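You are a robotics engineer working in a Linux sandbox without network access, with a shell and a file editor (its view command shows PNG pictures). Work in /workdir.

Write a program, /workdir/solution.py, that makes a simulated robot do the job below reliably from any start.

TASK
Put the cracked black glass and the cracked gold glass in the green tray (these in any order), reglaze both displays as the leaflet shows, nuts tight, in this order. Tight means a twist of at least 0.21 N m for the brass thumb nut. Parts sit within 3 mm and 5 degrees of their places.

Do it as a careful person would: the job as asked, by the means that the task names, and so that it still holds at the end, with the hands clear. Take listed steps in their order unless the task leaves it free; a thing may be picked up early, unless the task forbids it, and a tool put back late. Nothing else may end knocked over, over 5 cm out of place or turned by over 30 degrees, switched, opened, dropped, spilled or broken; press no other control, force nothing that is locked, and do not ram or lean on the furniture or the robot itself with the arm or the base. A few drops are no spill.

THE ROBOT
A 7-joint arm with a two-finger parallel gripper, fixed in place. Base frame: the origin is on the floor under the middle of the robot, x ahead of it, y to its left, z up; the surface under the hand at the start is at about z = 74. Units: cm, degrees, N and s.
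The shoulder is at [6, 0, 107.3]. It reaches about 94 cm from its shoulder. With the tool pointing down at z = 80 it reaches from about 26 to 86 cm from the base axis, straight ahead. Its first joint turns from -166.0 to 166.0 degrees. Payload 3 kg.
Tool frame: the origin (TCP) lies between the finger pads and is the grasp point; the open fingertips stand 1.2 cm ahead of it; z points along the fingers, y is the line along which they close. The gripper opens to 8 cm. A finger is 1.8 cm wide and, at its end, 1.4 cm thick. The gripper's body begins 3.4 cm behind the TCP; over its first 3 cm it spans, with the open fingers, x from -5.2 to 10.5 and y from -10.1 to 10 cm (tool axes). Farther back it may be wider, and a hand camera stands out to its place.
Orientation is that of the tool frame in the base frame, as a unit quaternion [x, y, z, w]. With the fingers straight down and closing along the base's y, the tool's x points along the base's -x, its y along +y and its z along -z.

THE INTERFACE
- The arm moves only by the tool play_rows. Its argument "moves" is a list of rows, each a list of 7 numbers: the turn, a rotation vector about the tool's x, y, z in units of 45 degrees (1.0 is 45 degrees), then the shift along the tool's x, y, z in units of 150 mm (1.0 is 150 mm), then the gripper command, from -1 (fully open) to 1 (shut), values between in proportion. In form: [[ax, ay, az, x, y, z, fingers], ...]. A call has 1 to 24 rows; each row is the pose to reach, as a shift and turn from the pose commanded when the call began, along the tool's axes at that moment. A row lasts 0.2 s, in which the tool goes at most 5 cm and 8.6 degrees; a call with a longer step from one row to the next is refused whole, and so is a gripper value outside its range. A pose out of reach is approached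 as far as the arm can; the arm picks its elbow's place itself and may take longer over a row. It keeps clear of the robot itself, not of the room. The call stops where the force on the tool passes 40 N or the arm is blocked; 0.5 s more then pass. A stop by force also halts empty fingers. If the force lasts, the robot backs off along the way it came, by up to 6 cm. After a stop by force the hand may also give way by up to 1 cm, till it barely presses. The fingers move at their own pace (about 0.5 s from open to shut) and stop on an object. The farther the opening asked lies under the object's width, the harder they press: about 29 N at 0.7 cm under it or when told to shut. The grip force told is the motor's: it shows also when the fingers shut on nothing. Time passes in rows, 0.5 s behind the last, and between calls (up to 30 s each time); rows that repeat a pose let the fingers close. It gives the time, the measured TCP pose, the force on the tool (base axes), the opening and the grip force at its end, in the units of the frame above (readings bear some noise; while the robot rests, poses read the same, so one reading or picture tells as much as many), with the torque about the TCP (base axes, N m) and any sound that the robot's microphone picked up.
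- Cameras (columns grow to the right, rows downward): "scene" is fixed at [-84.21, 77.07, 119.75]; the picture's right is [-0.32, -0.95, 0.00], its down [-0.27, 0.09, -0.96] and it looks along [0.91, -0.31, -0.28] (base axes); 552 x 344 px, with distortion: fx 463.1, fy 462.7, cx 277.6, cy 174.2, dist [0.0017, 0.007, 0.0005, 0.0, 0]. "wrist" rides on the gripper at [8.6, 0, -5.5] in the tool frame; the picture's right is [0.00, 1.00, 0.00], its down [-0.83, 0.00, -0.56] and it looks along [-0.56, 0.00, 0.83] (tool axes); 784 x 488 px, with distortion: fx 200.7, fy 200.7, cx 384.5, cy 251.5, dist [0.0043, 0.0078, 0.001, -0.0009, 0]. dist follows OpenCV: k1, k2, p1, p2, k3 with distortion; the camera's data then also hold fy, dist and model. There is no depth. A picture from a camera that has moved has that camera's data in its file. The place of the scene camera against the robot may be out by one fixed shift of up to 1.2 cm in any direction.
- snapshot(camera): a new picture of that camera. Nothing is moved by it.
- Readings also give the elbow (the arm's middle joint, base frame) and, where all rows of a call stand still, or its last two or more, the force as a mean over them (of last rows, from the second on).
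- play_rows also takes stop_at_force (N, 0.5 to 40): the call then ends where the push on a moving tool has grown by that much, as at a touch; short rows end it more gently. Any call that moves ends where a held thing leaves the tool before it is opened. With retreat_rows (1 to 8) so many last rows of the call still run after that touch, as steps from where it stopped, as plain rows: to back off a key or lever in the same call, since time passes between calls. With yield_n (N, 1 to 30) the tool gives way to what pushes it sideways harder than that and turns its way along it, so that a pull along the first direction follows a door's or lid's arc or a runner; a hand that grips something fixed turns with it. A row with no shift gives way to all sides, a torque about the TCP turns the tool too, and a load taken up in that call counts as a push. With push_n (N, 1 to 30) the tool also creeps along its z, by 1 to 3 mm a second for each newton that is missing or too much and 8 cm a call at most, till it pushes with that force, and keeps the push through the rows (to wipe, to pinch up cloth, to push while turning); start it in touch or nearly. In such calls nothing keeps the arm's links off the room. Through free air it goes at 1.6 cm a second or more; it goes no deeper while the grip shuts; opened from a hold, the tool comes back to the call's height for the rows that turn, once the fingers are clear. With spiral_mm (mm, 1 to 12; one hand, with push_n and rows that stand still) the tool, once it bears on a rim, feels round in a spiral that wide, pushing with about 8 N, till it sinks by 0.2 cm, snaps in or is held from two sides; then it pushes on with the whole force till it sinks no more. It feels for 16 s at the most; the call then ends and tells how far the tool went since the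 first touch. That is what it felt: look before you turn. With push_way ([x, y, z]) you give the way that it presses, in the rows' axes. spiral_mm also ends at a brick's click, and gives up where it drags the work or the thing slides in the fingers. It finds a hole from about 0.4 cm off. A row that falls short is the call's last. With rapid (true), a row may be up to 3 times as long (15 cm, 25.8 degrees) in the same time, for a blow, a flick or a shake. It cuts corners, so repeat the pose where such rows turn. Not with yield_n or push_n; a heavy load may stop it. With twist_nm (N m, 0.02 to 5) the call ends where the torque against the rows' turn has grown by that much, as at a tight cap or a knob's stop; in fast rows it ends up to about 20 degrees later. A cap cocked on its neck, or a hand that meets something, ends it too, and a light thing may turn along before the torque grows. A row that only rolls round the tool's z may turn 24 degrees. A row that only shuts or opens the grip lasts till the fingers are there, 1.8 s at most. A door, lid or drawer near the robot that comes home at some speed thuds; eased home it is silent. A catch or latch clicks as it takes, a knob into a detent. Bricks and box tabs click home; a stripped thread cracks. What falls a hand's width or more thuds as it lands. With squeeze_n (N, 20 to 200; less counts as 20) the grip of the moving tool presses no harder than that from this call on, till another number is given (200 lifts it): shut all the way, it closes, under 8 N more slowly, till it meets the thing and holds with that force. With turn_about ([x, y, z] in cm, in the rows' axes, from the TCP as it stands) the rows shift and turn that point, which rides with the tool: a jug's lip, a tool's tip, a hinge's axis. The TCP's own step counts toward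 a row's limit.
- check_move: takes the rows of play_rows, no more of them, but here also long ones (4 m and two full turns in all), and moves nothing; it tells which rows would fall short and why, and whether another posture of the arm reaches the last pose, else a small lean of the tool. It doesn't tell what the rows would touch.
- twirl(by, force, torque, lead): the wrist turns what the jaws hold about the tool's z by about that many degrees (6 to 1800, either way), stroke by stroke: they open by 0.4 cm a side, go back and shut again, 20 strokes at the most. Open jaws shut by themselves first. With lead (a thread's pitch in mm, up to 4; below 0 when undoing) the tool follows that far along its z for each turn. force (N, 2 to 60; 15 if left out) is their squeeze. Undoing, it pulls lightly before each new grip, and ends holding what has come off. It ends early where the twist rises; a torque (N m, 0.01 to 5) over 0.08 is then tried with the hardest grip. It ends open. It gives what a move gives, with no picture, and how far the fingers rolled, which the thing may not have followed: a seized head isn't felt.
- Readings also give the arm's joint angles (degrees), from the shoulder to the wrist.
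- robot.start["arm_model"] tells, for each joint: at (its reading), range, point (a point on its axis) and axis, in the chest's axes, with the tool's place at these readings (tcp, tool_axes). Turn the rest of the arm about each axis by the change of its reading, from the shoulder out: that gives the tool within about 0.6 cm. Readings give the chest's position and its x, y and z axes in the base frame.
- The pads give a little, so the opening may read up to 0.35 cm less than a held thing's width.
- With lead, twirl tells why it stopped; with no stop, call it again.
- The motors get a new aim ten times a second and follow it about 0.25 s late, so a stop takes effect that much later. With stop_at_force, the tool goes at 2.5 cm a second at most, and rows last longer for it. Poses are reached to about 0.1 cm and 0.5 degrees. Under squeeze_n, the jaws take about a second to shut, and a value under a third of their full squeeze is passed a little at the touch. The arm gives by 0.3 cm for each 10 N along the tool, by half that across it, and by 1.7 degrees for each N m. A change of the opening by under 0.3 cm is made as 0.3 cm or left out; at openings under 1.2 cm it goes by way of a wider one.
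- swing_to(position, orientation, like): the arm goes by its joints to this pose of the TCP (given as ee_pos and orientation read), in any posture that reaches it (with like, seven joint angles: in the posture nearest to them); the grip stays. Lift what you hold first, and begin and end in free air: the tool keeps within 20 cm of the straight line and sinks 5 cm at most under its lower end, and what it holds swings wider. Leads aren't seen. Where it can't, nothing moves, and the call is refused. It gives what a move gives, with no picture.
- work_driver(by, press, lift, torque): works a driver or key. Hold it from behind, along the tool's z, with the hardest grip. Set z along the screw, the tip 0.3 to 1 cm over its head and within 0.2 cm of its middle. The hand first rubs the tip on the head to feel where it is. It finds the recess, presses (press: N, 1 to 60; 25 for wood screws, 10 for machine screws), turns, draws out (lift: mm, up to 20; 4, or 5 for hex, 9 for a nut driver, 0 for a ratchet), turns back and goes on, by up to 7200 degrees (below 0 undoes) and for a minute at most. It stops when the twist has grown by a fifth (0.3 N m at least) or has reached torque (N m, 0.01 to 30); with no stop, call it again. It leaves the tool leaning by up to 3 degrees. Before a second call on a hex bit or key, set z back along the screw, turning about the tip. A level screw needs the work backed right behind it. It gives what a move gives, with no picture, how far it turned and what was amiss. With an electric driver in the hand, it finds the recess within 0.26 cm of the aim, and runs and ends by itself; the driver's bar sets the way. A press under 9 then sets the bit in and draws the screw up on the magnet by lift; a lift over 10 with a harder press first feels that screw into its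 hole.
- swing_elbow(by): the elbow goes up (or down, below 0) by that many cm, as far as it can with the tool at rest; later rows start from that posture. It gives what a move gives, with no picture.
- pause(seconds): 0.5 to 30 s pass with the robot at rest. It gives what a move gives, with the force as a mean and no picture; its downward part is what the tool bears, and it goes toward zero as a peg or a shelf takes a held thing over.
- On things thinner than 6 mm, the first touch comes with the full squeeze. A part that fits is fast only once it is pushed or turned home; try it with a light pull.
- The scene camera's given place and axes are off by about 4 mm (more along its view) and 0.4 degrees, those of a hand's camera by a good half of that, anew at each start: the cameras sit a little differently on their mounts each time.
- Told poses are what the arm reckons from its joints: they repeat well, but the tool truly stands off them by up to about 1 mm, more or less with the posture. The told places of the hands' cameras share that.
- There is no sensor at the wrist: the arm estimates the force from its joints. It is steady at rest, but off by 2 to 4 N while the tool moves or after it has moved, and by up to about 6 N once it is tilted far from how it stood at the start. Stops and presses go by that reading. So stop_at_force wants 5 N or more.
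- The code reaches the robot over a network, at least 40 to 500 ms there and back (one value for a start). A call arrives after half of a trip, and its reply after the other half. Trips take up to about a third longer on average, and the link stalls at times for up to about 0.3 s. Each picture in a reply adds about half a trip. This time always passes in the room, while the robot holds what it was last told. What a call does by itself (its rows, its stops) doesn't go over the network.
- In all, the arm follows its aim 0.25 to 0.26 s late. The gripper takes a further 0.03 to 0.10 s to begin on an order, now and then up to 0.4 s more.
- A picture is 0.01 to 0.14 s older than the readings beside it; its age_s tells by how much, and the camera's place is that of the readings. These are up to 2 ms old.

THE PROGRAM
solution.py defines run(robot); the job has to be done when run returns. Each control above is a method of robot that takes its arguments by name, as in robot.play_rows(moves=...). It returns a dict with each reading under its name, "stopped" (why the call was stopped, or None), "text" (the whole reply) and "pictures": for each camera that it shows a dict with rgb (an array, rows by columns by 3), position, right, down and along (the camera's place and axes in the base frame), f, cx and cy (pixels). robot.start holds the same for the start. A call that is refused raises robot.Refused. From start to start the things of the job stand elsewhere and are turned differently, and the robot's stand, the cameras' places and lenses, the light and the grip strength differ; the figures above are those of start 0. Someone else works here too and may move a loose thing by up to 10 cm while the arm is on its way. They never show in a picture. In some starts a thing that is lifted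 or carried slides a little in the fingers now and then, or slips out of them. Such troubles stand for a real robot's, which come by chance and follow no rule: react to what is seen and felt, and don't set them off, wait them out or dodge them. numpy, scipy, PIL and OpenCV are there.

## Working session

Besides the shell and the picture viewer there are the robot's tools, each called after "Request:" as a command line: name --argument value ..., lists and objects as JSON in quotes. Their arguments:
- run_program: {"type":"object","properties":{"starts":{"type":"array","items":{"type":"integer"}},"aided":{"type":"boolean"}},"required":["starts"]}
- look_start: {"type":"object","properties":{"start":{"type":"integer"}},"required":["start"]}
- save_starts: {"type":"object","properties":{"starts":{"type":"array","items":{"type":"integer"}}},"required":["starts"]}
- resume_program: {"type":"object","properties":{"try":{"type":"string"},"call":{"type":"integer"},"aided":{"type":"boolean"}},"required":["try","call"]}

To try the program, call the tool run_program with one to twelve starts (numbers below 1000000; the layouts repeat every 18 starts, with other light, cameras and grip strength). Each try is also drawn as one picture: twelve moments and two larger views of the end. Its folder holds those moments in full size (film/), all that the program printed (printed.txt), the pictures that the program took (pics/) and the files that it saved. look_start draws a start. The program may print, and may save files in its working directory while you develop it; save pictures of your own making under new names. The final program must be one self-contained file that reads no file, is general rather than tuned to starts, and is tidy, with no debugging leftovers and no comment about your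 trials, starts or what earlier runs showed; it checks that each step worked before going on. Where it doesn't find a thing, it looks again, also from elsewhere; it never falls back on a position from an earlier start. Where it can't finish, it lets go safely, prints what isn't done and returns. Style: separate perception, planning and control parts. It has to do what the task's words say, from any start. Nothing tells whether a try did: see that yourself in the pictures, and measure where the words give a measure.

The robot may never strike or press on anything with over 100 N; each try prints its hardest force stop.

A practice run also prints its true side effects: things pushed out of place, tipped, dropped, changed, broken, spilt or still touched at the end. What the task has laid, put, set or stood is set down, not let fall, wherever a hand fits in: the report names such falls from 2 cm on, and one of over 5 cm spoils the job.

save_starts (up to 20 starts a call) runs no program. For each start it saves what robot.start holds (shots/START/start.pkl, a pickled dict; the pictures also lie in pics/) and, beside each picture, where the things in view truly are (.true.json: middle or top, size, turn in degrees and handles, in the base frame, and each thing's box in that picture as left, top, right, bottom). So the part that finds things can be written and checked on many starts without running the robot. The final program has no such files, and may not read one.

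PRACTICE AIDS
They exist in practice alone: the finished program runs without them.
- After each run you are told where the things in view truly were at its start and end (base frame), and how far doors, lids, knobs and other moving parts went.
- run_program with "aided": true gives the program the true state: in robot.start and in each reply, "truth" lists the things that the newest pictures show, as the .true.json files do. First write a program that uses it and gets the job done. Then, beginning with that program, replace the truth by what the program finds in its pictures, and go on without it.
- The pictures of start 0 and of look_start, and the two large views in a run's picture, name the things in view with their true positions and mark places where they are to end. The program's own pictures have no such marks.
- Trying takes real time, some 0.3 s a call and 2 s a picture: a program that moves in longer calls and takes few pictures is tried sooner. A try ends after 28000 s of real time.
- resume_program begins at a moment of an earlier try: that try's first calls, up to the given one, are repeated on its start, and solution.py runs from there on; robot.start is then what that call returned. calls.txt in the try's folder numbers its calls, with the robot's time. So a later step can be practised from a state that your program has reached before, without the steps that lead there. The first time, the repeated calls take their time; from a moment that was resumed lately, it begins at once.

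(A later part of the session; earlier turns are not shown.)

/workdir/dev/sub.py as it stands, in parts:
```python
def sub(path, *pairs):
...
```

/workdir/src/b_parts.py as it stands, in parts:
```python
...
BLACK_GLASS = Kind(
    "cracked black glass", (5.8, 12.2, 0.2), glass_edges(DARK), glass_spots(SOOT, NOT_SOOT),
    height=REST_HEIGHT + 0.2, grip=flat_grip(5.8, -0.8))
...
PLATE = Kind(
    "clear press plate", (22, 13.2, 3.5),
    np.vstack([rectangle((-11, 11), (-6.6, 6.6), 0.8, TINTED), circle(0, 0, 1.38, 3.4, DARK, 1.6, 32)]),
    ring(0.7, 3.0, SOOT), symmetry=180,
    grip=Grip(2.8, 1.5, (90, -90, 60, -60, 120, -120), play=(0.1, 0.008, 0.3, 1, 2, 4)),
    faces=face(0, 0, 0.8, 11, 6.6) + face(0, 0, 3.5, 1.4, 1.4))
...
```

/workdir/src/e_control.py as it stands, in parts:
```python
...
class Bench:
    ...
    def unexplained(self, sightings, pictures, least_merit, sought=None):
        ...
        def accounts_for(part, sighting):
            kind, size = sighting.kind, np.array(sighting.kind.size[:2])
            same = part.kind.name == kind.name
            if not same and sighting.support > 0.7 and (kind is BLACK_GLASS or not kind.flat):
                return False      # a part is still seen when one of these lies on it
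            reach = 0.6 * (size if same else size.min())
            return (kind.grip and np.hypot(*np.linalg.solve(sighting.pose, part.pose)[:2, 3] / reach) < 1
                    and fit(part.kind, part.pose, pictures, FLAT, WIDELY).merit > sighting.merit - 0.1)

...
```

```bash
cd /workdir; sed -n 381,710p src/e_control.py; cat src/f_job.py
```

```text
        self.review_neighbours(part, sighting.pictures)
        part.pose = self.settled(part)[0]

    def settled(self, part):
        """A part's pose, level on what is under it if it lies about so; and how far that may be off."""
        relief = self.relief(part)
        if tilt_of(part.pose) > LEANING:
            return relief.emerged(part.kind, part.pose), ANYHOW
        bed = relief.bed(part.kind, part.pose)
        flat = tilt_of(bed) < 1 and abs(part.kind.rise(part.pose, bed)).max() < 0.35
        return (bed, FLAT) if flat else (part.pose, ANYHOW)

    def refresh(self, part, pictures):
        """Correct the pose of a part that is in view; returns by how much, or None if it is not there."""
        guess, spread = self.settled(part)
        kinds = POSTURES[NUT.name] if part.kind.name == NUT.name else [part.kind]
        sighting = max((fit(kind, guess, pictures, spread, WIDELY) for kind in kinds),
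                       key=lambda s: s.merit + 0.05 * (s.kind is part.kind))
        if sighting.merit < 0.8 * CONVINCING:
            return None
        before, part.kind, part.pose = part.pose, sighting.kind, sighting.pose
        if tilt_of(part.pose) > LEANING:
            part.pose = self.settled(part)[0]
        return np.linalg.norm(step_between(before, part.pose)[:3])

    def review_neighbours(self, stray, pictures):
        """Measure anew the rests and the waiting parts round a stray one, which may have pushed them aside."""
        def moved(kind, frame):
            close = apart(frame, stray.pose) < 8 + max(kind.size[:2]) / 2
            for sighting in detect(kind, pictures, frame, (3.5, 5), (0,), FLAT)[:1] if close else ():
                seen = np.linalg.solve(frame, sighting.pose)
                turn = wrap(yaw_of(seen), min(kind.symmetry, 180))
                if sighting.merit > CERTAIN and abs(turn) < 30:
                    return sighting.merit, frame @ pose(*seen[:2, 3], yaw=turn) @ np.linalg.inv(frame)
            return 0.0, pose()

        for picture in pictures:
            picture.cover(transform(stray.pose, stray.kind.corners), 2)
        for part in self.parts:
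            if part.kind.grip and not part.handled and part is not stray:
                part.pose = moved(part.kind, part.pose)[1] @ part.pose
        changes = [(*moved(PEDESTAL, top), top) for top in self.pedestals]
        for index, top in enumerate(self.pedestals):
            own = [change for change in changes if change[2] is top or joined(change[2], top)]
            self.pedestals[index] = max(own, key=lambda change: change[0])[1] @ top

    def has_moved(self, host, picture):
        """Whether a picture tells against where the tray or the mould is thought to stand."""
        sighting = fit(host.kind, host.pose, [picture], FLAT, WIDELY)
        return sighting.support < 0.17 or host.kind.displacement(host.pose, sighting.pose) > 0.5

    def locate(self, host):
        """Measure anew where the tray or the mould stands; what lies in it goes along."""
        guess = host.pose
        for _ in range(2):
            sighting = fit(host.kind, guess, self.views_of(guess), FLAT, WIDELY)
            if sighting.merit > 0.9 * CONVINCING:
                guess = sighting.pose
                break
            guess = self.look_for(host.kind, guess).pose
        if host.kind.displacement(host.pose, guess) > 0.1:
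            change = at_height(levelled(guess), host.pose[2, 3]) @ np.linalg.inv(host.pose)
            for part in [host] + [part for part in self.parts if part.host is host]:
                part.pose = change @ part.pose


class Handler:
    """Picks parts up and sets them down, looking before and after each move that counts."""

    def __init__(self, arm, bench):
        self.arm, self.bench = arm, bench
        self.taken_at = None      # the pose of the part in the hand, and the tool's, as it was taken

    def transfer(self, part, seat):
        """Bring a part to its seat, from wherever it lies or falls."""
        bench = self.bench
        for attempt in range(12):
            if (not part.kind.righting and self.pick(part, seat.poses(part.kind))
                    and self.place(part, seat) and self.check(part, seat)):
                break
            self.put_back()
            bench.find_again(part, seat.host)
            if not seat.holds(part.kind, part.pose):
                self.make_ready(part, seat)
            elif attempt or not bench.planner(part).grasp(part, seat.poses(part.kind)):
                break
        else:
            raise Unfinished(f"the {part.kind.name} could not be brought into its place")
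        part.host = seat.host
        return part

    def make_ready(self, part, seat):
        """Shift or turn a stray part till it lies so that it can be taken."""
        for _ in range(6):
            planner, kind = self.bench.planner(part), part.kind
            goals = planner.perches(kind, self.bench.pedestals) if kind.righting else seat.poses(kind)
            if planner.grasp(part, goals) is None or len(part.misses) > 2:
                stroke = planner.shift(part, goals)
                if stroke is None:
                    return
                self.shove(part, stroke)
            elif not kind.righting:
                return
            elif self.pick(part, goals):
                self.turn_over(part, goals)
            self.put_back()
            self.bench.find_again(part, seat.host)

    def shove(self, part, stroke):
        """Drag or push a part, if it is seen in its place from over it, or has been found there once more."""
        arm, bench = self.arm, self.bench
        again = any(apart(miss, stroke.tool) < 1.5 for miss in part.misses)
        part.misses.append(stroke.tool)
        arm.asked_opening = stroke.opening
        if bench.go_to(raised(stroke.tool, 4)):
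            return
        change = 0.0 if again else bench.refresh(part, [arm.look()])
        if change is not None and change < 0.7 and not arm.move(raised(stroke.tool, 2.0), stride=1.0):
            if stroke.bearing:
                arm.lower(raised(stroke.tool, -0.5), force=5, stride=0.12)
                arm.rub(stroke.shift)
            elif not arm.lower(stroke.tool):
                arm.lower(pose(*stroke.shift) @ stroke.tool, force=10)
            part.pose = pose(*stroke.shift) @ part.pose
            part.drags.append(stroke.shift / np.linalg.norm(stroke.shift))
            part.misses.clear()
        arm.lift(4)

    def turn_over(self, part, perches):
        """Set the part in the hand on a pedestal and roll it upright there."""
        arm, bench, kind = self.arm, self.bench, part.kind
        perch = bench.planner().goal(part, perches) if self.measure_hold(part) else None
        if perch is None or not self.set_down(part, part.tool_for(perch, self.drop(part, perch))):
            return
        if not kind.righting.turns or bench.refresh(part, [arm.look()]) is None or part.kind is not kind:
            return
        span, turns = kind.righting.span, turns_at(kind, at_height(levelled(part.pose), perch[2, 3]))
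        arm.asked_opening = span + 1.0
        bench.go_to(raised(turns[0][0], 2.5))
        for start, *way, end in turns:
            if not (arm.move(raised(start, 0.3), stride=1.0) or arm.settle(raised(start, 0.3)) or arm.lower(start)):
                arm.set_opening(span - 0.8)
                gripped = abs(arm.opening - span) < GRIP_TOLERANCE
                if gripped and not arm.move(raised(start, 0.8), *way, raised(end, 0.8), stride=1.0):
                    arm.lower(end, stride=0.12)
            arm.set_opening(span + 1.0)
        arm.move(raised(arm.tool, 4), tool_pose(*raised(arm.tool, 7)[:3, 3], heading_of(arm.tool)))
        part.kind = OTHER_FACE.get(kind, kind)

    def pick(self, part, goals):
        """Take a part so that it can be set down at one of the goals; returns whether it is in the hand."""
        arm, bench, grip = self.arm, self.bench, part.kind.grip
        grasp, picture = self.approach(part, goals)
        if grasp is None:
            return False
        tool = part.pose @ grasp.tool
        over = raised(tool, 0.5 + part.kind.size[2] - min(grip.tips, 0))
        if not (arm.lower(over, force=10, stride=0.4) or arm.settle(over)):
            arm.lower(tool, force=10, stride=0.14)
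        change = bench.refresh(part, [picture, arm.look()])
        part.misses.append(tool)
        if change is None or change > 0.35 or arm.tool[2, 3] > tool[2, 3] + 0.45:
            arm.lift(4)
            return False
        arm.set_opening(grip.span - 0.8)
        if abs(arm.opening - grip.span) > GRIP_TOLERANCE:
            self.let_go(part)
            return False
        self.taken_at, part.handled = (part.pose, arm.tool), True
        contact = arm.tool @ pose(z=0.8)
        part.hold = pose(z=0.8) @ motion([0, 0, 0, grasp.roll, 0, 0]) @ np.linalg.solve(contact, part.pose)
        part.hold[1, 3] = 0.0
        clear = pose(*way_out(bench.mould, part)) @ arm.tool
        if apart(clear, arm.tool):
            arm.move(raised(clear, 0.1), stride=0.5)
        arm.lift(1)
        if self.holds(part):
            part.misses.clear()
        elif arm.opening > arm.asked_opening + 0.15:      # the fingers have shut on what lay under it
            arm.lower(clear)
            self.let_go(part)
        return part.hold is not None

    def approach(self, part, goals):
        """Bring the open fingers over a part; returns the grasp and the picture that confirms it."""
        arm, bench, kind = self.arm, self.bench, part.kind
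        for _ in range(4):
            grasp = bench.planner(part).grasp(part, goals)
            if grasp is None:
                break
            arm.asked_opening = grasp.opening
            if bench.go_to(raised(part.pose @ grasp.tool, 3.5 - min(kind.grip.tips, 0))):
                part.misses.append(part.pose @ grasp.tool)
                break
            picture = arm.look()
            change = bench.refresh(part, [picture])
            if change is None or part.kind is not kind:
                break
            if change < 0.3:
                return grasp, picture
        return None, None

    def holds(self, part):
        """Whether the part is still between the fingers; if not, it is taken to lie under them."""
        if part.hold is not None:
            part.pose = self.arm.tool @ part.hold
            if self.arm.opening < part.kind.grip.span - GRIP_TOLERANCE:
                print(f"The {part.kind.name} has slipped from the fingers.")
                part.hold = None
        return part.hold is not None

    def measure_hold(self, part):
        """See how the part sits in the fingers now; returns whether it still does."""
        if not self.holds(part):
            return False
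        tool = self.arm.tool
        contact = pose(*transform(tool, (0, 0, 0.4)), heading_of(tool))
        sighting = track(part.kind, part.pose, [self.arm.look()], contact)
        if sighting.merit > 0.6 * CONVINCING:
            part.hold, part.pose = np.linalg.solve(tool, sighting.pose), sighting.pose
        return True

    def carry(self, part, seat):
        """Bring the part in the hand over its seat; returns the pose it is to take there, or None."""
        bench = self.bench
        for located in (False, True):
            goal = bench.planner().goal(part, seat.poses(part.kind))
            if goal is None:
                return None
            bench.go_to(part.tool_for(goal, seat.guided + 2.0))
            if not self.measure_hold(part):
                return None
            if located or not bench.has_moved(seat.host, bench.look()):
                return goal
            bench.locate(seat.host)

    def place(self, part, seat):
        """Bring the part in the hand into its seat and let go of it; returns whether that was done."""
        arm = self.arm
        goal = self.carry(part, seat)
        if goal is None:
            return False
        caught = []
        for _ in range(12):
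            aim = goal @ pose(*nudge(caught))
            if not self.hover(part, aim, max(seat.guided, self.drop(part, aim)) + 0.3):
                return False
            drop = self.drop(part, aim)
            if drop > HIGHEST_RELEASE:
                return False
            if caught and seat.walled and drop < seat.guided - 0.3:
                self.lead_in(part, aim, seat.guided)
            arm.lower(part.tool_for(aim, drop))
            if seat.studded and self.holds(part) and part.pose[2, 3] > aim[2, 3] + drop + 0.25:
                arm.feel_way_down()
            if not self.measure_hold(part):
                return False
            if not seat.holds(part.kind, part.pose, drop + 0.06):
                caught.append(np.linalg.solve(goal, part.pose))
            elif drop < seat.guided or part.kind.displacement(goal, part.pose) < 0.3 * seat.slack[0]:
                self.let_go(part)
                return True
            arm.lift(max(goal[2, 3] + seat.guided + 0.6 - part.pose[2, 3], 0.6))
        return False

    def drop(self, part, goal):
        """How far over its goal the part is when the fingers can go no lower."""
        return self.bench.planner().release(part.kind, part.tool_for(goal))[0]

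    def hover(self, part, goal, height):
        """Hold the part exactly over a pose, by what the camera sees of it."""
        self.arm.move(part.tool_for(goal, height), stride=1.0)
        for _ in range(3):
            if not self.measure_hold(part):
                return False
            target = part.tool_for(goal, height)
            correction = np.linalg.norm(step_between(self.arm.tool, target)[:3])
            self.arm.settle(target)
            if correction < 0.2:
                break
        return self.holds(part)

    def lead_in(self, part, goal, rim):
        """Bring a flat part into a tight pocket, the end nearer to the fingers first."""
        end = np.copysign(1, np.linalg.inv(part.hold)[1, 3])
        over, dipped, pushed, level = map(part.tool_for, slanted_way(part.kind, goal, rim, end))
        if not (self.arm.move(over, stride=1.0) or self.arm.lower(dipped)):
            self.arm.move(pushed, level, stride=0.25)

    def let_go(self, part):
        self.arm.set_opening(max(self.arm.opening, part.kind.grip.span + 2 * RELEASE_GAP))
        part.hold = None
        clear = self.arm.tool @ pose(z=-2)
        self.arm.move(clear, raised(clear, 2), stride=1.0)

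    def set_down(self, part, tool):
        """Let go of the part in the hand at a pose of the tool; returns whether it got that far."""
        self.bench.go_to(raised(tool, 2.5))
        if not self.holds(part):
            return False
        self.arm.lower(tool, stride=0.14)
        self.holds(part)
        self.let_go(part)
        return True

    def put_back(self):
        """Set what is in the hand down where it was taken from."""
        part = self.bench.load
        if part and self.holds(part):
            origin, tool = self.taken_at
            shift = origin[:2, 3] - (tool @ part.hold)[:2, 3]
            self.set_down(part, pose(*shift) @ tool)

    def check(self, part, seat):
        """Whether a part that was let go lies in its seat."""
        arm, bench = self.arm, self.bench
        pictures, aside = [arm.look()], raised(arm.tool @ motion([1.5, 2.0, 0, 0, 0, 0]), 3)
        if bench.has_moved(seat.host, pictures[0]):
            bench.locate(seat.host)
        for last in (False, True):
            sighting = fit(part.kind, at_height(part.pose, seat.pose[2, 3]), pictures, ANYHOW)
            if sighting.merit > 0.8 * CONVINCING and seat.holds(part.kind, sighting.pose):
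                part.pose = sighting.pose
                return True
            if not last:
                pictures.append(bench.view(aside))
        return False


# ============================================================================
# The job
# ============================================================================

DISPLAY_Z, GLASS_Z, PAD_Z, PLATE_Z = 0.58, 0.78, 0.98, 1.45
PLATE_TOP = PLATE_Z + 0.8
NUT_Z = STUD_TOP - 0.5            # where a nut is let go, just over the start of the thread
THREAD_PITCH = 0.125
LAST_GAP = 0.13                   # over the plate, from where the nuts are tightened in small steps
TIGHTENING_TORQUE = 0.35          # N m; well over the 0.21 asked for, as the arm's sense of it is rough
RUNNING_SQUEEZE = 20              # N
TIGHTENING_SQUEEZE = 32           # N; the jaws ride over a nut's corners at about 0.012 N m for each N


class Job:
    def __init__(self, robot):
        self.arm = Arm(robot)
        self.bench = Bench(self.arm)
        self.handler = Handler(self.arm, self.bench)
        self.bars, self.nuts = [], []
        self.steps = [("find the mould and the parts", self.get_ready),
                      ("put the cracked glasses in the tray", self.scrap_glasses),
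                      ("lay the displays on their beds", self.lay_displays),
                      ("set the guide bars on their dowels", self.set_bars),
                      ("lay the new glasses", self.lay_glasses),
                      ("lay the press pads", self.lay_pads),
                      ("set the press plate over the studs", self.set_plate),
                      ("put the nuts on the studs", self.start_nuts),
                      ("run the nuts down", self.run_nuts_down),
                      ("tighten the nuts", self.tighten_nuts)]

    def install(self, kind, place, guides_top, **options):
        """Bring a part of a kind to its place in the mould."""
        seat = Seat(self.bench.fixture, place, guides_top - place[2, 3], **options)
        return self.handler.transfer(self.bench.find(kind, seat.pose), seat)

    def sides(self, kind):
        """The signs of x in the mould, the far one from the supply first: no part passes over its fellow."""
        supply = self.bench.find(kind, self.bench.mould)
        near = np.copysign(1, np.linalg.solve(self.bench.mould, supply.pose)[0, 3])
        return -near, near

    def get_ready(self):
        self.arm.unhook()
        self.bench.find_mould()
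        self.bench.take_stock()

    def scrap_glasses(self):
        bench = self.bench
        tray = bench.find(TRAY, bench.mould)
        bench.locate(tray)
        for kind, x in ((GOLD_GLASS, 1.5), (BLACK_GLASS, -1.5)):
            seat = TraySeat(tray, pose(x, 0, 0.6), 2.0, (2.0, 1.2), symmetry=180)
            self.handler.transfer(bench.find(kind, bench.mould), seat)

    def lay_displays(self):
        for side in self.sides(DISPLAY):
            self.install(DISPLAY, pose(side * BED_X, 0, DISPLAY_Z), PIN_TOP, slack=(0.3, 0.16))

    def set_bars(self):
        self.bars = [self.install(BAR, pose(0, y, 0, yaw), DOWEL_TOP) for y, yaw in ((-BAR_Y, 0), (BAR_Y, 180))]

    def fill_pockets(self, kind, z):
        for side in self.sides(kind):
            near, far = (np.linalg.solve(self.bench.mould, bar.pose) for bar in self.bars)
            self.install(kind, pocket(near, far, side * BED_X, z), BAR.size[2], walled=True)

    def lay_glasses(self):
        self.fill_pockets(NEW_GLASS, GLASS_Z)

    def lay_pads(self):
        self.fill_pockets(PAD, PAD_Z)

    def set_plate(self):
        self.install(PLATE, pose(z=PLATE_Z), STUD_TOP, slack=(0.5, 0.35), studded=True)

    def start_nuts(self):
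        for side in self.sides(NUT):
            self.bench.locate(self.bench.fixture)
            place = pose(side * STUD_X, 0, NUT_Z)
            self.nuts.append(self.install(NUT, place, STUD_TOP, slack=(1.2, 0.3), studded=True))

    def straddle(self, nut):
        """Bring the open fingers round a nut on its stud; returns how far it stands over the plate."""
        arm, bench = self.arm, self.bench
        arm.set_opening(NUT.grip.span + 1.4)
        if apart(arm.tool, nut.pose) > 1:
            bench.locate(bench.fixture)
        stud = bench.mould @ pose(np.sign(np.linalg.solve(bench.mould, nut.pose)[0, 3]) * STUD_X)
        above = tool_pose(*stud[:2, 3], stud[2, 3] + STUD_TOP + 3, 0)
        above = tool_pose(*above[:3, 3], arm.kinematics.bearing(above) + 70)
        bench.go_to(above)
        picture = arm.look()
        guesses = [stud @ pose(z=z, yaw=yaw) for z in np.arange(PLATE_TOP, NUT_Z, 0.3) for yaw in (0, 15)]
        sighting = max((fit(NUT, guess, [picture], (0.02, 0.02, 0.5, 0.3, 0.3, 8)) for guess in guesses),
                       key=lambda s: s.merit)
        if sighting.merit < 0.6 * CONVINCING:
            return None
        nut.pose = sighting.pose
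        tool = at_height(above, nut.pose[2, 3] + 0.45 + FINGERTIPS)
        arm.settle(raised(tool, 0.5))
        arm.lower(tool)
        return nut.pose[2, 3] - stud[2, 3] - PLATE_TOP

    def gap_under(self, nut):
        for _ in range(3):
            gap = self.straddle(nut)
            if gap is not None:
                return gap
            self.bench.locate(self.bench.fixture)
        raise Unfinished("a nut is not seen on its stud")

    def run_nuts_down(self):
        """Always turn the higher nut: one that bears on the plate alone would lever the other off its thread."""
        gaps = dict.fromkeys(self.nuts, np.inf)
        for _ in range(12):
            nut = max(gaps, key=gaps.get)
            if gaps[nut] < LAST_GAP + 0.06:
                break
            angle = np.clip(360 * (self.gap_under(nut) - LAST_GAP) / THREAD_PITCH, 30, 900)
            stopped = self.arm.twirl(angle, RUNNING_SQUEEZE, TIGHTENING_TORQUE, THREAD_PITCH)
            gaps[nut] = self.gap_under(nut) - (0.3 if stopped else 0.0)
        if max(gaps.values()) > 0.45:
            raise Unfinished("a nut does not run down its stud")

    def tighten_nuts(self):
        """Tighten the nuts by turns, till neither gives any more."""
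        arm, firm = self.arm, 0
        for nut in self.nuts[::-1] * 12:
            self.gap_under(nut)
            arm.twirl(150, TIGHTENING_SQUEEZE, TIGHTENING_TORQUE, THREAD_PITCH)
            firm = firm + 1 if self.gap_under(nut) < 0.3 and arm.resists_turning(TIGHTENING_SQUEEZE) else 0
            if firm == 3:
                return
        raise Unfinished("the nuts do not come tight")

    def withdraw(self):
        self.handler.put_back()
        self.arm.set_opening(max(self.arm.asked_opening, self.arm.opening + 0.6))
        self.arm.lift(10)


def run(robot):
    job = Job(robot)
    for index, (_, step) in enumerate(job.steps):
        try:
            step()
        except (Unfinished, robot.Refused) as trouble:
            print(f"Stopped: {trouble}. Not done: " + "; ".join(name for name, _ in job.steps[index:]) + ".")
            break
    else:
        print("Both displays are reglazed and the nuts are tight.")
    job.withdraw()
```

```bash
cd /workdir; cat dev/mk2.py; cat dev/drop.py dev/stage.py; cat dev/trace.py; cat dev/falls.py; cat dev/ob.py; ls runs | tail -30
```

```text
# usage: mk2.py <run> <transfers done> <further transfers|99> [extra dev files] -> solution.py that resumes inside the next transfer
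import sys,base64,subprocess,os
exec(open('/workdir/dev/lg.py').read())
M,cal,E=loadrun(sys.argv[1])
class A: pass
b=Bench(A()); b.fixture.pose=M; b.survey=lambda v:[pic(e,cal) for e in E[10:16] if abs(e['tool'][2,3]-M[2,3]-24)<1][:3]; b.take_stock()
print([p.kind.name.split()[-1] for p in b.parts],len(b.pedestals),len(b.leaflets))
blob=base64.b64encode(pickle.dumps(dict(M=M.tolist(),cal=cal.values.tolist(),mount=E[0]['mount'].tolist(),leaflets=[l.tolist() for l in b.leaflets],pedestals=[l.tolist() for l in b.pedestals],parts=[(p.kind.name,p.pose.tolist()) for p in b.parts]))).decode()
open('/tmp/body.py','w').write(f'''

import base64
_B = pickle.loads(base64.b64decode("{blob}")); _N = dict(done={sys.argv[2]}, more={sys.argv[3]}, n=0); AT_TOOL = True
def _prepare(robot):
    st = robot.start; st.setdefault('arm_model', dict(point=[[5.97, 0, 0]])); st.setdefault('chest position', [0.03, 0, 107.3])
    if 'wrist' not in (st.get('pictures') or {{}}): st['pictures'] = robot.r.snapshot(camera='wrist')['pictures']
    return robot
def get_ready(job):
    arm, b = job.arm, job.bench; arm.mount = np.array(_B['mount']); arm.calibration.values = np.array(_B['cal']); arm.asked_opening = arm.opening
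    b.fixture.pose = np.array(_B['M']); LOG.append((b.mould, arm.calibration.values.copy())); K = {{k.name: k for k in (*b.LOOSE_KINDS, DISPLAY)}}
    b.leaflets, b.pedestals = [list(map(np.array, _B[k])) for k in ('leaflets', 'pedestals')]; b.parts = [Part(K[n], np.array(p)) for n, p in _B['parts']]
Job.get_ready = get_ready
_t2, _l2 = Handler.transfer, Bench.locate
def transfer(s, part, seat):
    _N['n'] += 1
    if _N['n'] <= _N['done']:
        part.pose, part.host = seat.pose, seat.host; return part
    if _N['n'] > _N['done'] + _N['more']: raise Unfinished('enough')
    if _N['n'] == _N['done'] + 1:
        _N['live'] = True
        if AT_TOOL: part.pose = pose(*s.arm.tool[:3, 3], yaw_of(s.bench.mould) + {os.environ.get('YAW', 0)}); part.handled = True
        s.arm.lift(3); s.bench.find_again(part, seat.host); s.make_ready(part, seat)
    return _t2(s, part, seat)
Handler.transfer = transfer
if {os.environ.get('OLD', 0)}: Job.sides = lambda s, k: (1, -1)
Bench.locate = lambda s, h: _l2(s, h) if _N.get('live') else None
''')
subprocess.run(['/workdir/build.sh','dev/trace.py','/tmp/body.py']+sys.argv[4:])


# ---- dev: lets parts go on their way, to practise the recovery ----
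DROP_ROWS = (1, 15); ONLY_FLAT = LATE_OTHERS = False; DROP_CHANCE = 0.5; SKIP_TIGHTEN = True; MAX_FINDS = 9
_rng = np.random.default_rng(); _D = dict(k=None, done=set(), finds=0)
_gt = Bench.go_to
def go_to(s, target):
    load = s.load
    if sys._getframe(1).f_code.co_name == 'carry' and load and id(load) not in _D['done']:
        _D['done'].add(id(load))
        if _rng.random() < DROP_CHANCE and (load.kind.flat or not ONLY_FLAT):
            _D['k'] = int(_rng.integers(*DROP_ROWS)) if load.kind.flat or not LATE_OTHERS else 999; r = _gt(s, target)
            if _D['k'] is not None: _D['k'] = 0; s.arm.play([s.arm.aim] * 3)
            _S['job'].handler.holds(load); note(f'  LET FALL #{_S["robot"].n} at {_rel(load.pose)}')
            return r
    return _gt(s, target)
Bench.go_to = go_to
_pl = Arm.play
def play(s, poses, **o):
    k = _D['k']
    if k is None: return _pl(s, poses, **o)
    if k + 2 > len(poses) or k + 2 > 24:
        _D['k'] = max(k - len(poses) + 2, 0); return _pl(s, poses, **o)
    _D['k'] = None; f = 1 - 2 * s.asked_opening / 8; g = max(-1, f - 2 * 2.2 / 8)
    rows = [[*map(float, t[3:] / 45), *map(float, t[:3] / 15), float(f if i < k else g)] for i, t in enumerate(step_between(s.aim, p) for p in poses[:k + 2])]
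    s.reading = s.robot.play_rows(moves=rows); s.aim = s.tool; _pl(s, [s.aim] * 3); return 'dropped'
Arm.play = play
_fa = Bench.find_again
def find_again(s, part, host):
    _D['finds'] += 1
    if _D['finds'] > MAX_FINDS: raise Unfinished('too many finds')
    return _fa(s, part, host)
Bench.find_again = find_again
_tr = Handler.transfer
def transfer(s, part, seat):
    _D['finds'] = 0
    try: return _tr(s, part, seat)
    except Unfinished as e:
        note('  FAILED', e); raise
Handler.transfer = transfer
_tn = Job.tighten_nuts
Job.tighten_nuts = lambda s: None if SKIP_TIGHTEN else _tn(s)


# ---- dev: knocks a cracked glass and its display sideways off their pedestal, to practise the recovery ----
_rng5 = np.random.default_rng(); _CHOSEN = (GOLD_GLASS, BLACK_GLASS)[int(_rng5.integers(2))]; STAGE_CHANCE = 1.0
_tr5 = Handler.transfer
def transfer(s, part, seat):
    if part.kind is _CHOSEN and _rng5.random() < STAGE_CHANCE:
        arm = s.arm; grasp, _ = s.approach(part, seat.poses(part.kind))
        if grasp:
            tool = part.pose @ grasp.tool; arm.lower(tool, force=10, stride=0.3); arm.set_opening(5.0); arm.lift(0.68)
            shift = part.pose[:2, :2] @ [_rng5.choice([-1, 1]) * _rng5.uniform(2.2, 3.8), _rng5.uniform(-.7, .7)]
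            arm.move(pose(*shift) @ arm.tool, stride=1.0); part.pose = pose(*shift) @ part.pose; part.handled = True
            arm.set_opening(7.4); arm.lift(3); note(f'  LET FALL #{_S["robot"].n} staged {shift @ s.bench.mould[:2, :2]}')
    return _tr5(s, part, seat)
Handler.transfer = transfer


# ---- dev tracing (not part of the final program) ----
import pickle, sys, time as _time
np.set_printoptions(precision=2, suppress=True, linewidth=170)
LOG = []; _out = open('trace.txt', 'w'); _S = {}
def note(*a): print(*a, file=_out, flush=True)
def _where(n=2):
    f = sys._getframe(n); names = []
    while f and len(names) < 3:
        if f.f_code.co_name not in ('<listcomp>', '<genexpr>', '<lambda>', 'move', '_w'): names.append(f.f_code.co_name)
        f = f.f_back
    return '<'.join(names)
def _rel(P):
    M = _S['job'].bench.mould
    R = np.linalg.solve(M, P); r = step_between(levelled(R), R)
    return f'({R[0,3]:.2f} {R[1,3]:.2f} {R[2,3]:.2f} y{yaw_of(R):.1f} t{r[3]:.1f},{r[4]:.1f})'
def _truth(kind, P):
    T = [t for t in LOG[-1]['truth'] if t['name'] == kind.name and 'centre' in t]
    if not T: return ''
    t = min(T, key=lambda t: np.hypot(*(np.array(t['centre'][:2]) - P[:2, 3])))
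    return f' TRUTH {_rel(pose(*t["centre"], t["yaw"]))[:-10]}) tilt {t["tilt"]}'
class _Proxy:
    def __init__(s, r): s.r = r; s.start = r.start; s.Refused = r.Refused; s.n = 0
    def __getattr__(s, name):
        def _w(**k):
            s.n += 1; r = getattr(s.r, name)(**k)
            if name == 'snapshot':
                a = _S['job'].arm; shot = r['pictures']['wrist']
                LOG.append(dict(label=_where(3), call=s.n, tool=a.tool, mount=a.mount, opening=a.opening, truth=r.get('truth') or [], fits=[], shot={k: v for k, v in shot.items() if k != 'rgb'}))
            elif name == 'check_move': note('  check_move', r['text'][:150])
            elif name == 'twirl': note(f'  #{s.n} twirl {k["by"]:.0f} rolled {r.get("fingers rolled")} strokes {r.get("strokes")} z{r["ee_pos"][2]} q7 {r["joint angles"][6]} t{r["t"]}', r['stopped'] or '')
            elif 'spiral_mm' in k: note(f'  #{s.n} SPIRAL z{r["ee_pos"][2]} t{r["t"]}', r['stopped'], [l for l in r['text'].split('\n') if 'spiral' in l or 'touch' in l])
            elif r.get('stopped'): note(f'  #{s.n} STOP {_where(3)}: {r["stopped"][8:70]} F={r["wrist_force"]} w={r["grip_width"]}')
            elif 'short' in r['text']: note(f'  #{s.n} SHORT {_where(3)}', r['text'][-200:])
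            return r
        return _w
def _wrapfit(fn):
    def _w(kind, guess, pictures, *a, **k):
        s = fn(kind, guess, pictures, *a, **k); c = sys._getframe(1).f_code.co_name
        if c == '<genexpr>' and sys._getframe(2).f_code.co_name == 'refresh': c = 'refresh' + '_x' * bool(kind.righting)
        if c not in ('track', '<listcomp>', '<genexpr>', 'detect', 'accounts_for', 'has_moved'):
            d = step_between(guess, s.pose); LOG[-1]['fits'].append((kind.name, guess, s.pose, s.merit))
            T = [t for t in LOG[-1]['truth'] if t['name'] == kind.name]; tr = ''
            T = [t for t in T if 'centre' in t]
            if T: t = min(T, key=lambda t: np.hypot(*(np.array(t['centre'][:2]) - s.pose[:2, 3]))); tr = f' err{s.pose[:2,3]-t["centre"][:2]}'
            if c == 'measure_hold': tr += f' hold{np.linalg.solve(_S["job"].arm.tool, s.pose)[:3,3]}'
            note(f'  #{_S["robot"].n} {c[:12]:12s} {_rel(s.pose)} m{s.merit:.2f} moved {np.linalg.norm(d[:3]):.2f}/{np.linalg.norm(d[3:]):.1f}{tr}')
        return s
    return _w
fit = _wrapfit(fit); track = _wrapfit(track)
def _kn(k): return next(n for n, v in globals().items() if v is k)
def _trace(cls, name, before=None, after=None):
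    fn = getattr(cls, name)
    def _w(self, *a, **k):
        if before: note(before(self, *a, **k))
        r = fn(self, *a, **k)
        if after: note(after(self, r, *a, **k))
        return r
    setattr(cls, name, _w)
_trace(Handler, 'transfer', lambda s, p, *a: f'{p.kind.name} at {_rel(p.pose)} t={s.arm.reading["t"]} #{_S["robot"].n} q3={s.arm.reading["joint angles"][2]}')
_trace(Handler, 'approach', None, lambda s, r, *a: '  grasp ' + ('NONE' if r[0] is None else f'h{heading_of(r[0].tool):.0f} {transform(r[0].tool,(0,0,1.2))} lean {180-tilt_of(r[0].tool):.0f} open {r[0].opening:.1f}'))
_trace(Bench, 'look_for', lambda s, k, *a: f'  LOOK_FOR {k.name} #{_S["robot"].n}', lambda s, r, *a: f'   found {_rel(r.pose)} m{r.merit:.2f} {_kn(r.kind)}' + _truth(r.kind, r.pose))
_trace(Handler, 'shove', lambda s, p, k: f'  SHOVE #{_S["robot"].n} {_rel(k.tool @ POINTING_DOWN)} by {k.shift @ s.bench.mould[:2, :2]}')
_trace(Handler, 'turn_over', lambda s, p, k: f'  TURN_OVER #{_S["robot"].n} {_kn(p.kind)} {_rel(k[0])}')
_trace(Bench, 'find_again', None, lambda s, r, p, h: f'   taken as {_kn(p.kind)} {_rel(p.pose)}')
_trace(Bench, 'review_neighbours', lambda s, *a: _S.update(was=[p.pose for p in s.parts] + list(s.pedestals)) or '  review', lambda s, r, *a: '   MOVED ' + ' '.join(f'{n} {_rel(b)} by {apart(a, b):.1f}/{wrap(yaw_of(b)-yaw_of(a)):.0f}' for n, a, b in zip([p.kind.name[-7:] for p in s.parts] + ['rest'] * 9, _S['was'], [p.pose for p in s.parts] + s.pedestals) if apart(a, b) > .25))
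_trace(Arm, 'swing', None, lambda s, r, t: f'  SWING {r} {s.reading["joint angles"]}')
_trace(Handler, 'lead_in', lambda s, *a: '  LEAD_IN')
_trace(Planner, 'shift', None, lambda s, r, *a: f'  drag plan {r and r.bearing} cpu {_time.process_time():.0f}')
_trace(Handler, 'put_back', lambda s: f'  put_back holding={s.bench.load is not None}')
_trace(Bench, 'find_mould', None, lambda s, r: (LOG.append((s.mould, s.arm.calibration.values.copy())), f'mould {s.mould[:3,3]} {yaw_of(s.mould):.2f} cal {s.arm.calibration.values}')[1])
_trace(Bench, 'take_stock', None, lambda s, r: 'stock ' + ' '.join(p.kind.name.split()[-1] for p in s.parts) + ' leaflets ' + ' '.join(_rel(l) for l in s.leaflets))
_trace(Job, 'gap_under', None, lambda s, r, n: f'  #{_S["robot"].n} gap {r:.2f} {_rel(n.pose)}')
_trace(Bench, 'locate', lambda s, h: _S.update(before=h.pose) or f'  locate {h.kind.name}', lambda s, r, h: f'   shifted {step_between(_S["before"], h.pose)[[0,1,5]]}' if h.pose is not _S['before'] else '   same')
_hm = Bench.has_moved
def _has_moved(s, h, *a):
    r = _hm(s, h, *a)
    if r: note('  HAS_MOVED', h.kind.name)
    return r
Bench.has_moved = _has_moved
_mv, _lw = Arm.move, Arm.lower; MOVES = []
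def move(s, *t, **k):
    a = s.tool; r = _mv(s, *t, **k); MOVES.append((sys._getframe(1).f_code.co_name, _S['robot'].n, a, t[-1], s.tool, r)); return r
def _lower(s, t, *a, **k):
    b = s.tool; r = _lw(s, t, *a, **k); MOVES.append(('lower', _S['robot'].n, b, t, s.tool, r)); return r
Arm.move, Arm.lower = move, _lower
_rt = Arm.resists_turning
def _resists(arm, squeeze):
    seen = []; play = arm.play
    def spy(*a, **k): r = play(*a, **k); seen.append(f'{arm.reading["ft_torque"][2]*100:.0f}/{arm.opening*100-280:.0f}'); g.append(arm.reading['gripper_force']); return r
    g = []; arm.play = spy; r = _rt(arm, squeeze); del arm.play; note('  RESISTS', r, max(g), *seen); return r
Arm.resists_turning = _resists
_trace(Job, '__init__', lambda s, r: _S.update(job=s) or 'start')
_run = run
def _prepare(robot): return robot
def run(robot):
    _S['robot'] = _Proxy(robot); t = _time.time()
    try: _run(_prepare(_S['robot']))
    finally:
        note(f'real {_time.time()-t:.0f}s cpu {_time.process_time():.0f}s pictures {len(LOG)}'); pickle.dump(LOG, open('log.pkl', 'wb')); pickle.dump(MOVES, open('moves.pkl', 'wb'))
import sys,re,glob
for d in sorted(sum((glob.glob(f'/workdir/runs/{a}*') for a in sys.argv[1:]),[])):
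    cur=None;out=[]
    for l in open(d+'/trace.txt'):
        m=re.match(r'(\w[\w ]+) at \(',l)
        if m: cur=dict(n=m[1].split()[-2][:3]+m[1].split()[-1][:2],ev='',t=''); out.append(cur); continue
        if cur is None: continue
        if 'LET FALL' in l: cur['ev']+=' '+l.split()[2]
        if 'TRUTH' in l and not cur['t']: g=re.findall(r'-?[\d.]+',l); cur['t']=1; cur['ev']+=f' ({float(g[0]):.0f},{float(g[1]):.0f},{float(g[2])+2:.1f} t{g[-1]}) '
        if 'grasp h' in l and cur['t']: cur['ev']+='g'
        if 'grasp NONE' in l: cur['ev']+='N'
        if 'left the tool' in l: cur['ev']+='[DROP]'
        if 'drag plan' in l: cur['ev']+={'True':'D','False':'S','None':'0'}[l.split()[2]]
        if 'TURN_OVER' in l: cur['ev']+='T'
        if 'HAS_MOVED' in l: cur['ev']+='M'
        if 'put_back holding=True' in l: cur['ev']+='P'
        if 'FAILED' in l: cur['ev']+=' FAIL:'+l.split()[-1]
    print(d.split('/')[-1][4:],' | '.join(o['n']+o['ev'] for o in out if o['ev']))
# offline bench from a run: stock, with the first n transfers done
exec(open('/workdir/dev/fl.py').read())
class _A: kinematics=Kinematics({'chest position':[0.03,0,107.3],'arm_model':dict(point=[[5.97,0,0]])})
def offline(run,n):
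    M,cal,E=loadrun(run); b=Bench(_A()); b.fixture.pose=M; b.survey=lambda v:[pic(e,cal) for e in E[10:16] if abs(e['tool'][2,3]-M[2,3]-24)<1][:3]; b.take_stock()
    job=Job.__new__(Job); job.bench=b; job.bars=[]; job.nuts=[]; b.locate=lambda h:None; out=[]
    class H:
        def transfer(s,part,seat):
            out.append((part,seat))
            if len(out)>n: raise Unfinished
            part.pose,part.host=seat.pose,seat.host; return part
    job.handler=H()
    try:
        for f in (job.scrap_glasses,job.lay_displays,job.set_bars,job.lay_glasses,job.lay_pads,job.set_plate,job.start_nuts): f()
    except Unfinished: pass
    return (b,*out[-1])
def rel(b,P):
    R=np.linalg.solve(b.mould,P); r=step_between(levelled(R),R); return f'({R[0,3]:.2f} {R[1,3]:.2f} {R[2,3]:.2f} y{yaw_of(R):.1f} t{r[3]:.1f},{r[4]:.1f})'
def plot(b,extra=(),name='/tmp/a.png',k=10,win=((-50,45),(-26,30))):
    xs,ys=np.arange(*win[0],1/k),np.arange(*win[1],1/k)[::-1]; R=b.relief(); H=np.zeros((len(ys),len(xs)))
    for i,y in enumerate(ys): H[i]=8-R.clearances(transform(b.surface,np.c_[xs,np.full(len(xs),y),np.full(len(xs),8)]))
    im=cv2.applyColorMap(np.clip(H*36,0,255).astype(np.uint8),cv2.COLORMAP_TURBO)[...,::-1].copy()
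    for pts,col in extra:
        for x,y,_ in transform(np.linalg.inv(b.mould),pts): cv2.circle(im,(int((x-win[0][0])*k),int((win[1][1]-y)*k)),1,col,-1)
    if name: Image.fromarray(im).save(name)
    return im
091_start804
092_start804
093_start804
094_start803
095_start1801
095_start1803
095_start1806
095_start1809
095_start1811
095_start804
096_start1809
096_start1812
096_start1813
096_start1814
096_start1815
096_start1816
096_start1817
096_start1818
096_start1820
096_start1822
096_start1823
096_start1825
097_start1817
097_start1820
097_start1822
097_start1823
097_start1826
097_start1828
097_start1831
097_start1833
```

```bash
cd /workdir; cat dev/lg.py dev/sub.py; cat /tmp/lim.py; python3 dev/falls.py 097 | cut -c1-260
```

```text
import pickle,glob,json,sys,time
from PIL import Image
exec(''.join(open(f).read() for f in sorted(glob.glob('/workdir/src/[a-f]_*.py'))))
np.set_printoptions(precision=2,suppress=True,linewidth=170)
def loadrun(run):
    d=glob.glob(f'/workdir/runs/{run}*')[0]
    L=pickle.load(open(d+'/log.pkl','rb')); cal=Calibration(); M=None
    fs=sorted((f for f in glob.glob(d+'/pics/*_wrist.png')),key=lambda f:int(f.split('/')[-1].split('_')[0]))
    E=[e for e in L if isinstance(e,dict)]; fs=fs[-len(E):]
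    for e in L:
        if not isinstance(e,dict): M,cal.values=e[0],e[1].copy()
    for e,f in zip(E,fs): e['file']=f
    return M,cal,E
def pic(e,cal):
    p=Picture(dict(e['shot'],rgb=np.asarray(Image.open(e['file']).convert('RGB'))),cal,e['tool']@e['mount'] if 'mount' in e else None); p.cover_gripper(e['tool'],e['opening']); return p
def draw(p,items,crop=None,k=2,gain=1,gamma=1):
    im=cv2.resize(np.clip(255*(p.rgb*gain/255)**gamma,0,255).astype(np.uint8),None,fx=k,fy=k,interpolation=cv2.INTER_CUBIC)
    for pts,col in items:
        for u,v in (p.project(pts)+.5)*k-.5:
            if abs(u)<9000 and abs(v)<9000: cv2.circle(im,(int(u*16),int(v*16)),14,col,-1,cv2.LINE_AA,4)
    if crop: im=im[crop[1]*k:crop[3]*k,crop[0]*k:crop[2]*k]
    return im
def save(ims,name='/tmp/a.png',cols=2):
    h=max(i.shape[0] for i in ims);w=max(i.shape[1] for i in ims);rows=-(-len(ims)//cols);O=np.zeros((h*rows,w*min(cols,len(ims)),3),np.uint8)
    for n,i in enumerate(ims): O[(n//cols)*h:(n//cols)*h+i.shape[0],(n%cols)*w:(n%cols)*w+i.shape[1]]=i
    Image.fromarray(O).save(name)
def true(e,name,near=None):
    L=[pose(*t['centre'][:2],t['foot_top_z'][0],t['yaw']+180*('guide bar' in name)) for t in e['truth'] if t['name']==name]
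    return L if near is None else min(L,key=lambda P:apart(P,near))
def overlay(p,kind,P,crop=None,k=2,gamma=.75):
    m=find_edges(p,kind.edges,P,1.5); pts=transform(P,m[0]); e=np.full(len(pts),9.); e[m[3]]=misfit(p,P,m)
    if crop is None:
        px=p.project(transform(P,kind.edges[:,:3])); a=np.clip(px.min(0)-15,0,[784,488]).astype(int); b=np.clip(px.max(0)+15,0,[784,488]).astype(int); crop=(*a,*b)
    return draw(p,[(pts[abs(e)<.45],(0,255,0)),(pts[(abs(e)>=.45)&(abs(e)<.9)],(0,160,255)),(pts[abs(e)>=.9],(255,0,0))],crop,k,1,gamma)
def strip(ims,name='/tmp/a.png',width=1900):
    rows=[[]]
    for i in ims:
        if sum(j.shape[1] for j in rows[-1])+i.shape[1]>width and rows[-1]: rows.append([])
        rows[-1].append(i)
    O=np.zeros((sum(max(i.shape[0] for i in r) for r in rows),max(sum(i.shape[1] for i in r) for r in rows),3),np.uint8); y=0
    for r in rows:
        x=0
        for i in r: O[y:y+i.shape[0],x:x+i.shape[1]]=i; x+=i.shape[1]
        y+=max(i.shape[0] for i in r)
    Image.fromarray(O).save(name)
_loadrun=loadrun
def loadrun(run):
    d=glob.glob(f'/workdir/runs/{run}*')[0]
    if glob.glob(d+'/log.pkl'): return _loadrun(run)
    mount=motion([8.6,0,-5.5,0,0,0]); mount[:3,:3]=np.array([[0,1,0],[-.8272,0,-.5619],[-.5619,0,.8272]]).T; mount=motion(step_between(np.eye(4),mount)); E=[]
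    for f in sorted(glob.glob(d+'/pics/*_wrist.png'),key=lambda f:int(f.split('/')[-1].split('_')[0]))[1:]:
        shot=json.load(open(f[:-3]+'json')); E.append(dict(call=int(f.split('/')[-1].split('_')[0]),file=f,shot=shot,mount=mount,tool=camera_pose(shot)@np.linalg.inv(mount),opening=7.,truth=[]))
    c=f'/tmp/cal_{d.split("/")[-1]}.pkl'
    if not glob.glob(c):
        cal=Calibration(); g=search(EMPTY_MOULD,[pic(E[1],cal)],pose(30,0,76),(55,80),count=1,scale=2.)[0][1]
        g=levelled(detect(EMPTY_MOULD,[pic(E[1],cal)],g,(10,10),(0,-3,3),(1,1,1,.01,.01,3))[0].pose)
        s=calibrate(cal,[pic(e,cal) for e in E[2:11]],g); print('cal support',s.support); pickle.dump((s.pose,cal.values),open(c,'wb'))
    cal=Calibration(); M,cal.values=pickle.load(open(c,'rb')); return M,cal,E
def sheet(E,crop=(140,0,640,400),k=.6,name='/tmp/a.png',width=1900):
    ims=[]
    for e in E:
        im=np.asarray(Image.open(e['file']).convert('RGB'))[crop[1]:crop[3],crop[0]:crop[2]]; im=cv2.resize(im,None,fx=k,fy=k,interpolation=cv2.INTER_AREA if k<1 else cv2.INTER_CUBIC).copy()
        cv2.putText(im,str(e['call']),(3,16),0,.55,(255,0,255),2); ims.append(im)
    strip(ims,name,width)
def sub(path, *pairs):
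    s=open('/workdir/'+path).read()
    for a,b in pairs:
        if isinstance(a,tuple):
            i=s.index(a[0]); j=s.index(a[1],i) if a[1] else len(s); assert s.count(a[0])==1,(path,a); s=s[:i]+b+s[j:]; continue
        assert s.count(a)==1,(path,a,s.count(a))
        s=s.replace(a,b)
    open('/workdir/'+path,'w').write(s)

_fa9 = Bench.find_again; _C9 = dict(n=0)
def find_again(s, part, host):
    _C9['n'] += 1
    if _C9['n'] > 6: raise Unfinished('too many')
    return _fa9(s, part, host)
Bench.find_again = find_again
start1817 golgl #45 (-21,-8,2.7 t0) g | blagl #97 (-29,-7,2.7 t0) g | bardi #177 (-25,-10,0.3 t180) gT[DROP]g | guiba #338 (0,-6,1.9 t0) g | whigl #405 (13,-10,1.1 t156) DDgT[DROP]DgT[DROP]Dg | whigl #633 (23,-9,1.3 t157) SgggDgggSDS FAIL:finds
start1820 golgl #45 (-21,-4,2.1 t19) g | bardi #118 (-19,-11,2.5 t0) g | bardi #173 (-24,-9,1.5 t26) Dg | guiba #245 (0,-6,1.9 t0) g | guiba #297 (0,6,1.9 t0) g | whigl #377 (23,-11,2.4 t0) g | prepa #449 (-40,8,2.4 t0) g | prepl #502 FAIL:found
start1822 golgl #45 (-21,-6,2.8 t0) g | blagl #99 (-29,-8,2.7 t0) g | bardi #150 (-15,-10,0.8 t167) DDgT[DROP]gTg | bardiN (-26,-10,0.4 t0) g #455g | guiba #507 (0,-6,1.9 t0) g | guiba #570 (-0,6,1.9 t0) g | whigl #618 (13,-8,1.4 t163) gTg | whigl #726 (27,-6,
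start1823 golgl #42 (-21,-8,2.8 t3) g | blagl #97 (-28,-8,2.7 t0) g | bardi #151 (-19,-13,2.4 t0) g | bardiN (-23,5,1.7 t11) gggSgggDgggD FAIL:finds
start1826 golgl #45 (-21,5,1.7 t12) g | blagl #101 (-28,-4,2.7 t2) gg | bardi #183 (-18,-9,2.5 t0) g | guiba #266 (0,-6,1.9 t0) g | guiba #314 (0,6,1.9 t0) g | whigl #363 (13,-5,1.2 t25) SDg | prepa #484 (-35,13,2.5 t0) g | prepa #536 (-41,-11,2.5 t0) g | prep
start1828 golgl #45 (-22,-10,2.8 t0) g | bardi #139 (-18,-6,0.2 t3) Dg | guiba[DROP] (-5,-16,0.0 t0) g | guiba #263 (-0,6,2.0 t0) g | whigl #312 (17,-10,2.5 t0) g | whigl #371 (26,-9,2.5 t0) g | prepa #422 (-36,9,2.5 t0) g | prepl #499 FAIL:found
start1831 blagl #64 (-28,-8,2.7 t0) g | bardi #118 (-18,-9,2.5 t0) g | bardi #177 (-23,-7,0.3 t0) g | guiba #224 (-0,-6,1.9 t0) g | guiba #274 (-0,6,1.9 t0) g | whigl #325 (19,-4,0.1 t3) DDg | whigl #419 (33,-4,2.5 t0) g | prepa #470 (-30,-12,1.7 t39) SDg | pr
start1833 golgl #45 (-22,4,1.6 t12) g | bardi #123D (-16,-17,-0.1 t180) gTg | bardi #311 (-31,-12,2.5 t0) g | guiba #360 (-0,-6,1.9 t0) g | guiba #412 (0,6,2.0 t0) g | whigl #472 (13,-9,1.2 t28) Dg[DROP]gDg | whigl #618 (23,-10,1.1 t17) SgDg[DROP]DDDg | prepa 
```

```bash
cd /workdir; python3 - <<'E'
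exec(open('dev/sub.py').read())
sub('src/e_control.py',("""            if not same and sighting.support > 0.7 and (kind is BLACK_GLASS or not kind.flat):
                return False      # a part is still seen when one of these lies on it
""","""            narrow_or_clear = kind is BLACK_GLASS or not kind.flat
            if not same and (kind is PLATE or narrow_or_clear and sighting.support > 0.7):
                return False      # a part is still seen when one of these lies on it
"""))
E
for s in 1820 1826 1828 1831; do echo == $s; grep -n -A14 "^clear press plate" runs/097_start$s/trace.txt | cut -c1-170; done
```

```text
== 1820
203:clear press plate at (29.39 13.69 -2.00 y15.1 t0.0,0.0) t=865.5 #487 q3=40.9
204-  #490 refresh      (29.55 13.54 -2.01 y15.2 t-0.1,-0.0) m0.75 moved 0.22/0.1 err[ 0.04 -0.04]
205-  grasp h90 [0.  0.  1.5] lean 0 open 4.2
206-  #497 refresh      (29.55 13.54 -2.01 y15.2 t-0.1,0.0) m0.73 moved 0.01/0.1 err[ 0.04 -0.04]
207-  LET FALL #502 at (0.01 -0.02 5.71 y-0.2 t-0.1,-0.2)
208-  put_back holding=False
209-  locate bonding mould
210-  #506 locate       (-0.03 -0.02 -0.02 y0.1 t0.1,-0.0) m0.78 moved 0.04/0.1 err[0.04 0.  ]
211-   same
212-  LOOK_FOR clear press plate #506
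213-  FAILED the clear press plate was not found
214-  put_back holding=False
215-real 1193s cpu 189s pictures 186
== 1826
242:clear press plate at (27.62 15.22 -2.00 y170.4 t0.0,-0.0) t=1190.5 #574 q3=24.8
243-  #577 refresh      (27.75 15.61 -2.00 y171.7 t-0.0,-0.0) m0.00 moved 0.41/1.3 err[-4.58 -0.53]
244-  grasp NONE
245-  put_back holding=False
246-  locate bonding mould
247-  #581 locate       (-0.01 0.02 -0.00 y0.0 t0.0,0.1) m0.72 moved 0.02/0.1 err[-0.04  0.05]
248-   same
249-  LOOK_FOR clear press plate #581
250-   found (30.64 19.23 -1.99 y154.6 t-0.0,0.0) m0.59 PLATE TRUTH (30.61 19.23 -0.30 y-26.0) tilt 0
251-  review
252-   MOVED 
253-   taken as PLATE (30.64 19.23 -2.00 y154.6 t-0.0,0.0)
254-  #624 refresh      (30.67 19.24 -2.05 y154.4 t0.1,0.1) m0.68 moved 0.06/0.2 err[ 0.05 -0.03]
255-  grasp h-120 [ 0.  -0.   1.5] lean 0 open 4.2
256-  #631 refresh      (30.66 19.23 -2.07 y154.4 t0.1,0.0) m0.68 moved 0.07/0.1 err[ 0.04 -0.03]
== 1828
201:clear press plate at (26.27 12.43 -2.00 y20.8 t0.0,0.0) t=904.5 #484 q3=-20.8
202-  #487 refresh      (26.36 12.47 -2.02 y20.7 t-0.0,0.0) m0.84 moved 0.10/0.1 err[0.11 0.05]
203-  grasp h90 [0.  0.  1.5] lean 0 open 4.2
204-  #494 refresh      (26.37 12.47 -2.01 y20.7 t0.0,-0.0) m0.80 moved 0.02/0.0 err[0.1  0.05]
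205-  LET FALL #499 at (0.02 -0.02 5.60 y0.3 t-0.1,-0.0)
206-  put_back holding=False
207-  locate bonding mould
208-  #503 locate       (-0.01 0.02 -0.04 y0.0 t0.0,-0.0) m0.67 moved 0.04/0.1 err[0.11 0.02]
209-   same
210-  LOOK_FOR clear press plate #503
211-  FAILED the clear press plate was not found
212-  put_back holding=False
213-real 1278s cpu 205s pictures 186
== 1831
253:clear press plate at (30.84 16.78 -2.00 y90.9 t0.0,0.0) t=1152.9 #574 q3=-32.9
254-  #577 refresh      (30.93 17.16 -2.02 y90.6 t-0.0,-0.0) m0.74 moved 0.39/0.4 err[0.03 0.04]
255-  #579 refresh      (30.93 17.18 -2.03 y90.7 t-0.0,-0.0) m0.72 moved 0.04/0.1 err[0.05 0.04]
256-  grasp h-60 [0.  0.  1.5] lean 0 open 4.2
257-  #586 refresh      (30.92 17.18 -2.02 y90.6 t0.0,-0.0) m0.73 moved 0.02/0.1 err[0.05 0.05]
258-  LET FALL #591 at (0.01 -0.03 5.69 y179.9 t-0.2,-0.1)
259-  put_back holding=False
260-  locate bonding mould
261-  #595 locate       (-0.01 -0.01 -0.03 y0.0 t0.1,-0.0) m0.77 moved 0.04/0.1 err[ 0.09 -0.01]
262-   same
263-  LOOK_FOR clear press plate #595
264-  #635 SHORT play<travel<go_to degrees)
265-joints allow a turn about the tool's z of: [60.0, 0.0]
266-chest position: [-0.0, 0.0, 107.31]
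267-chest axes: [[1.0, 0.0, 0.0], [0.0, 1.0, 0.0], [0.0, 0.0, 1.0]]
```

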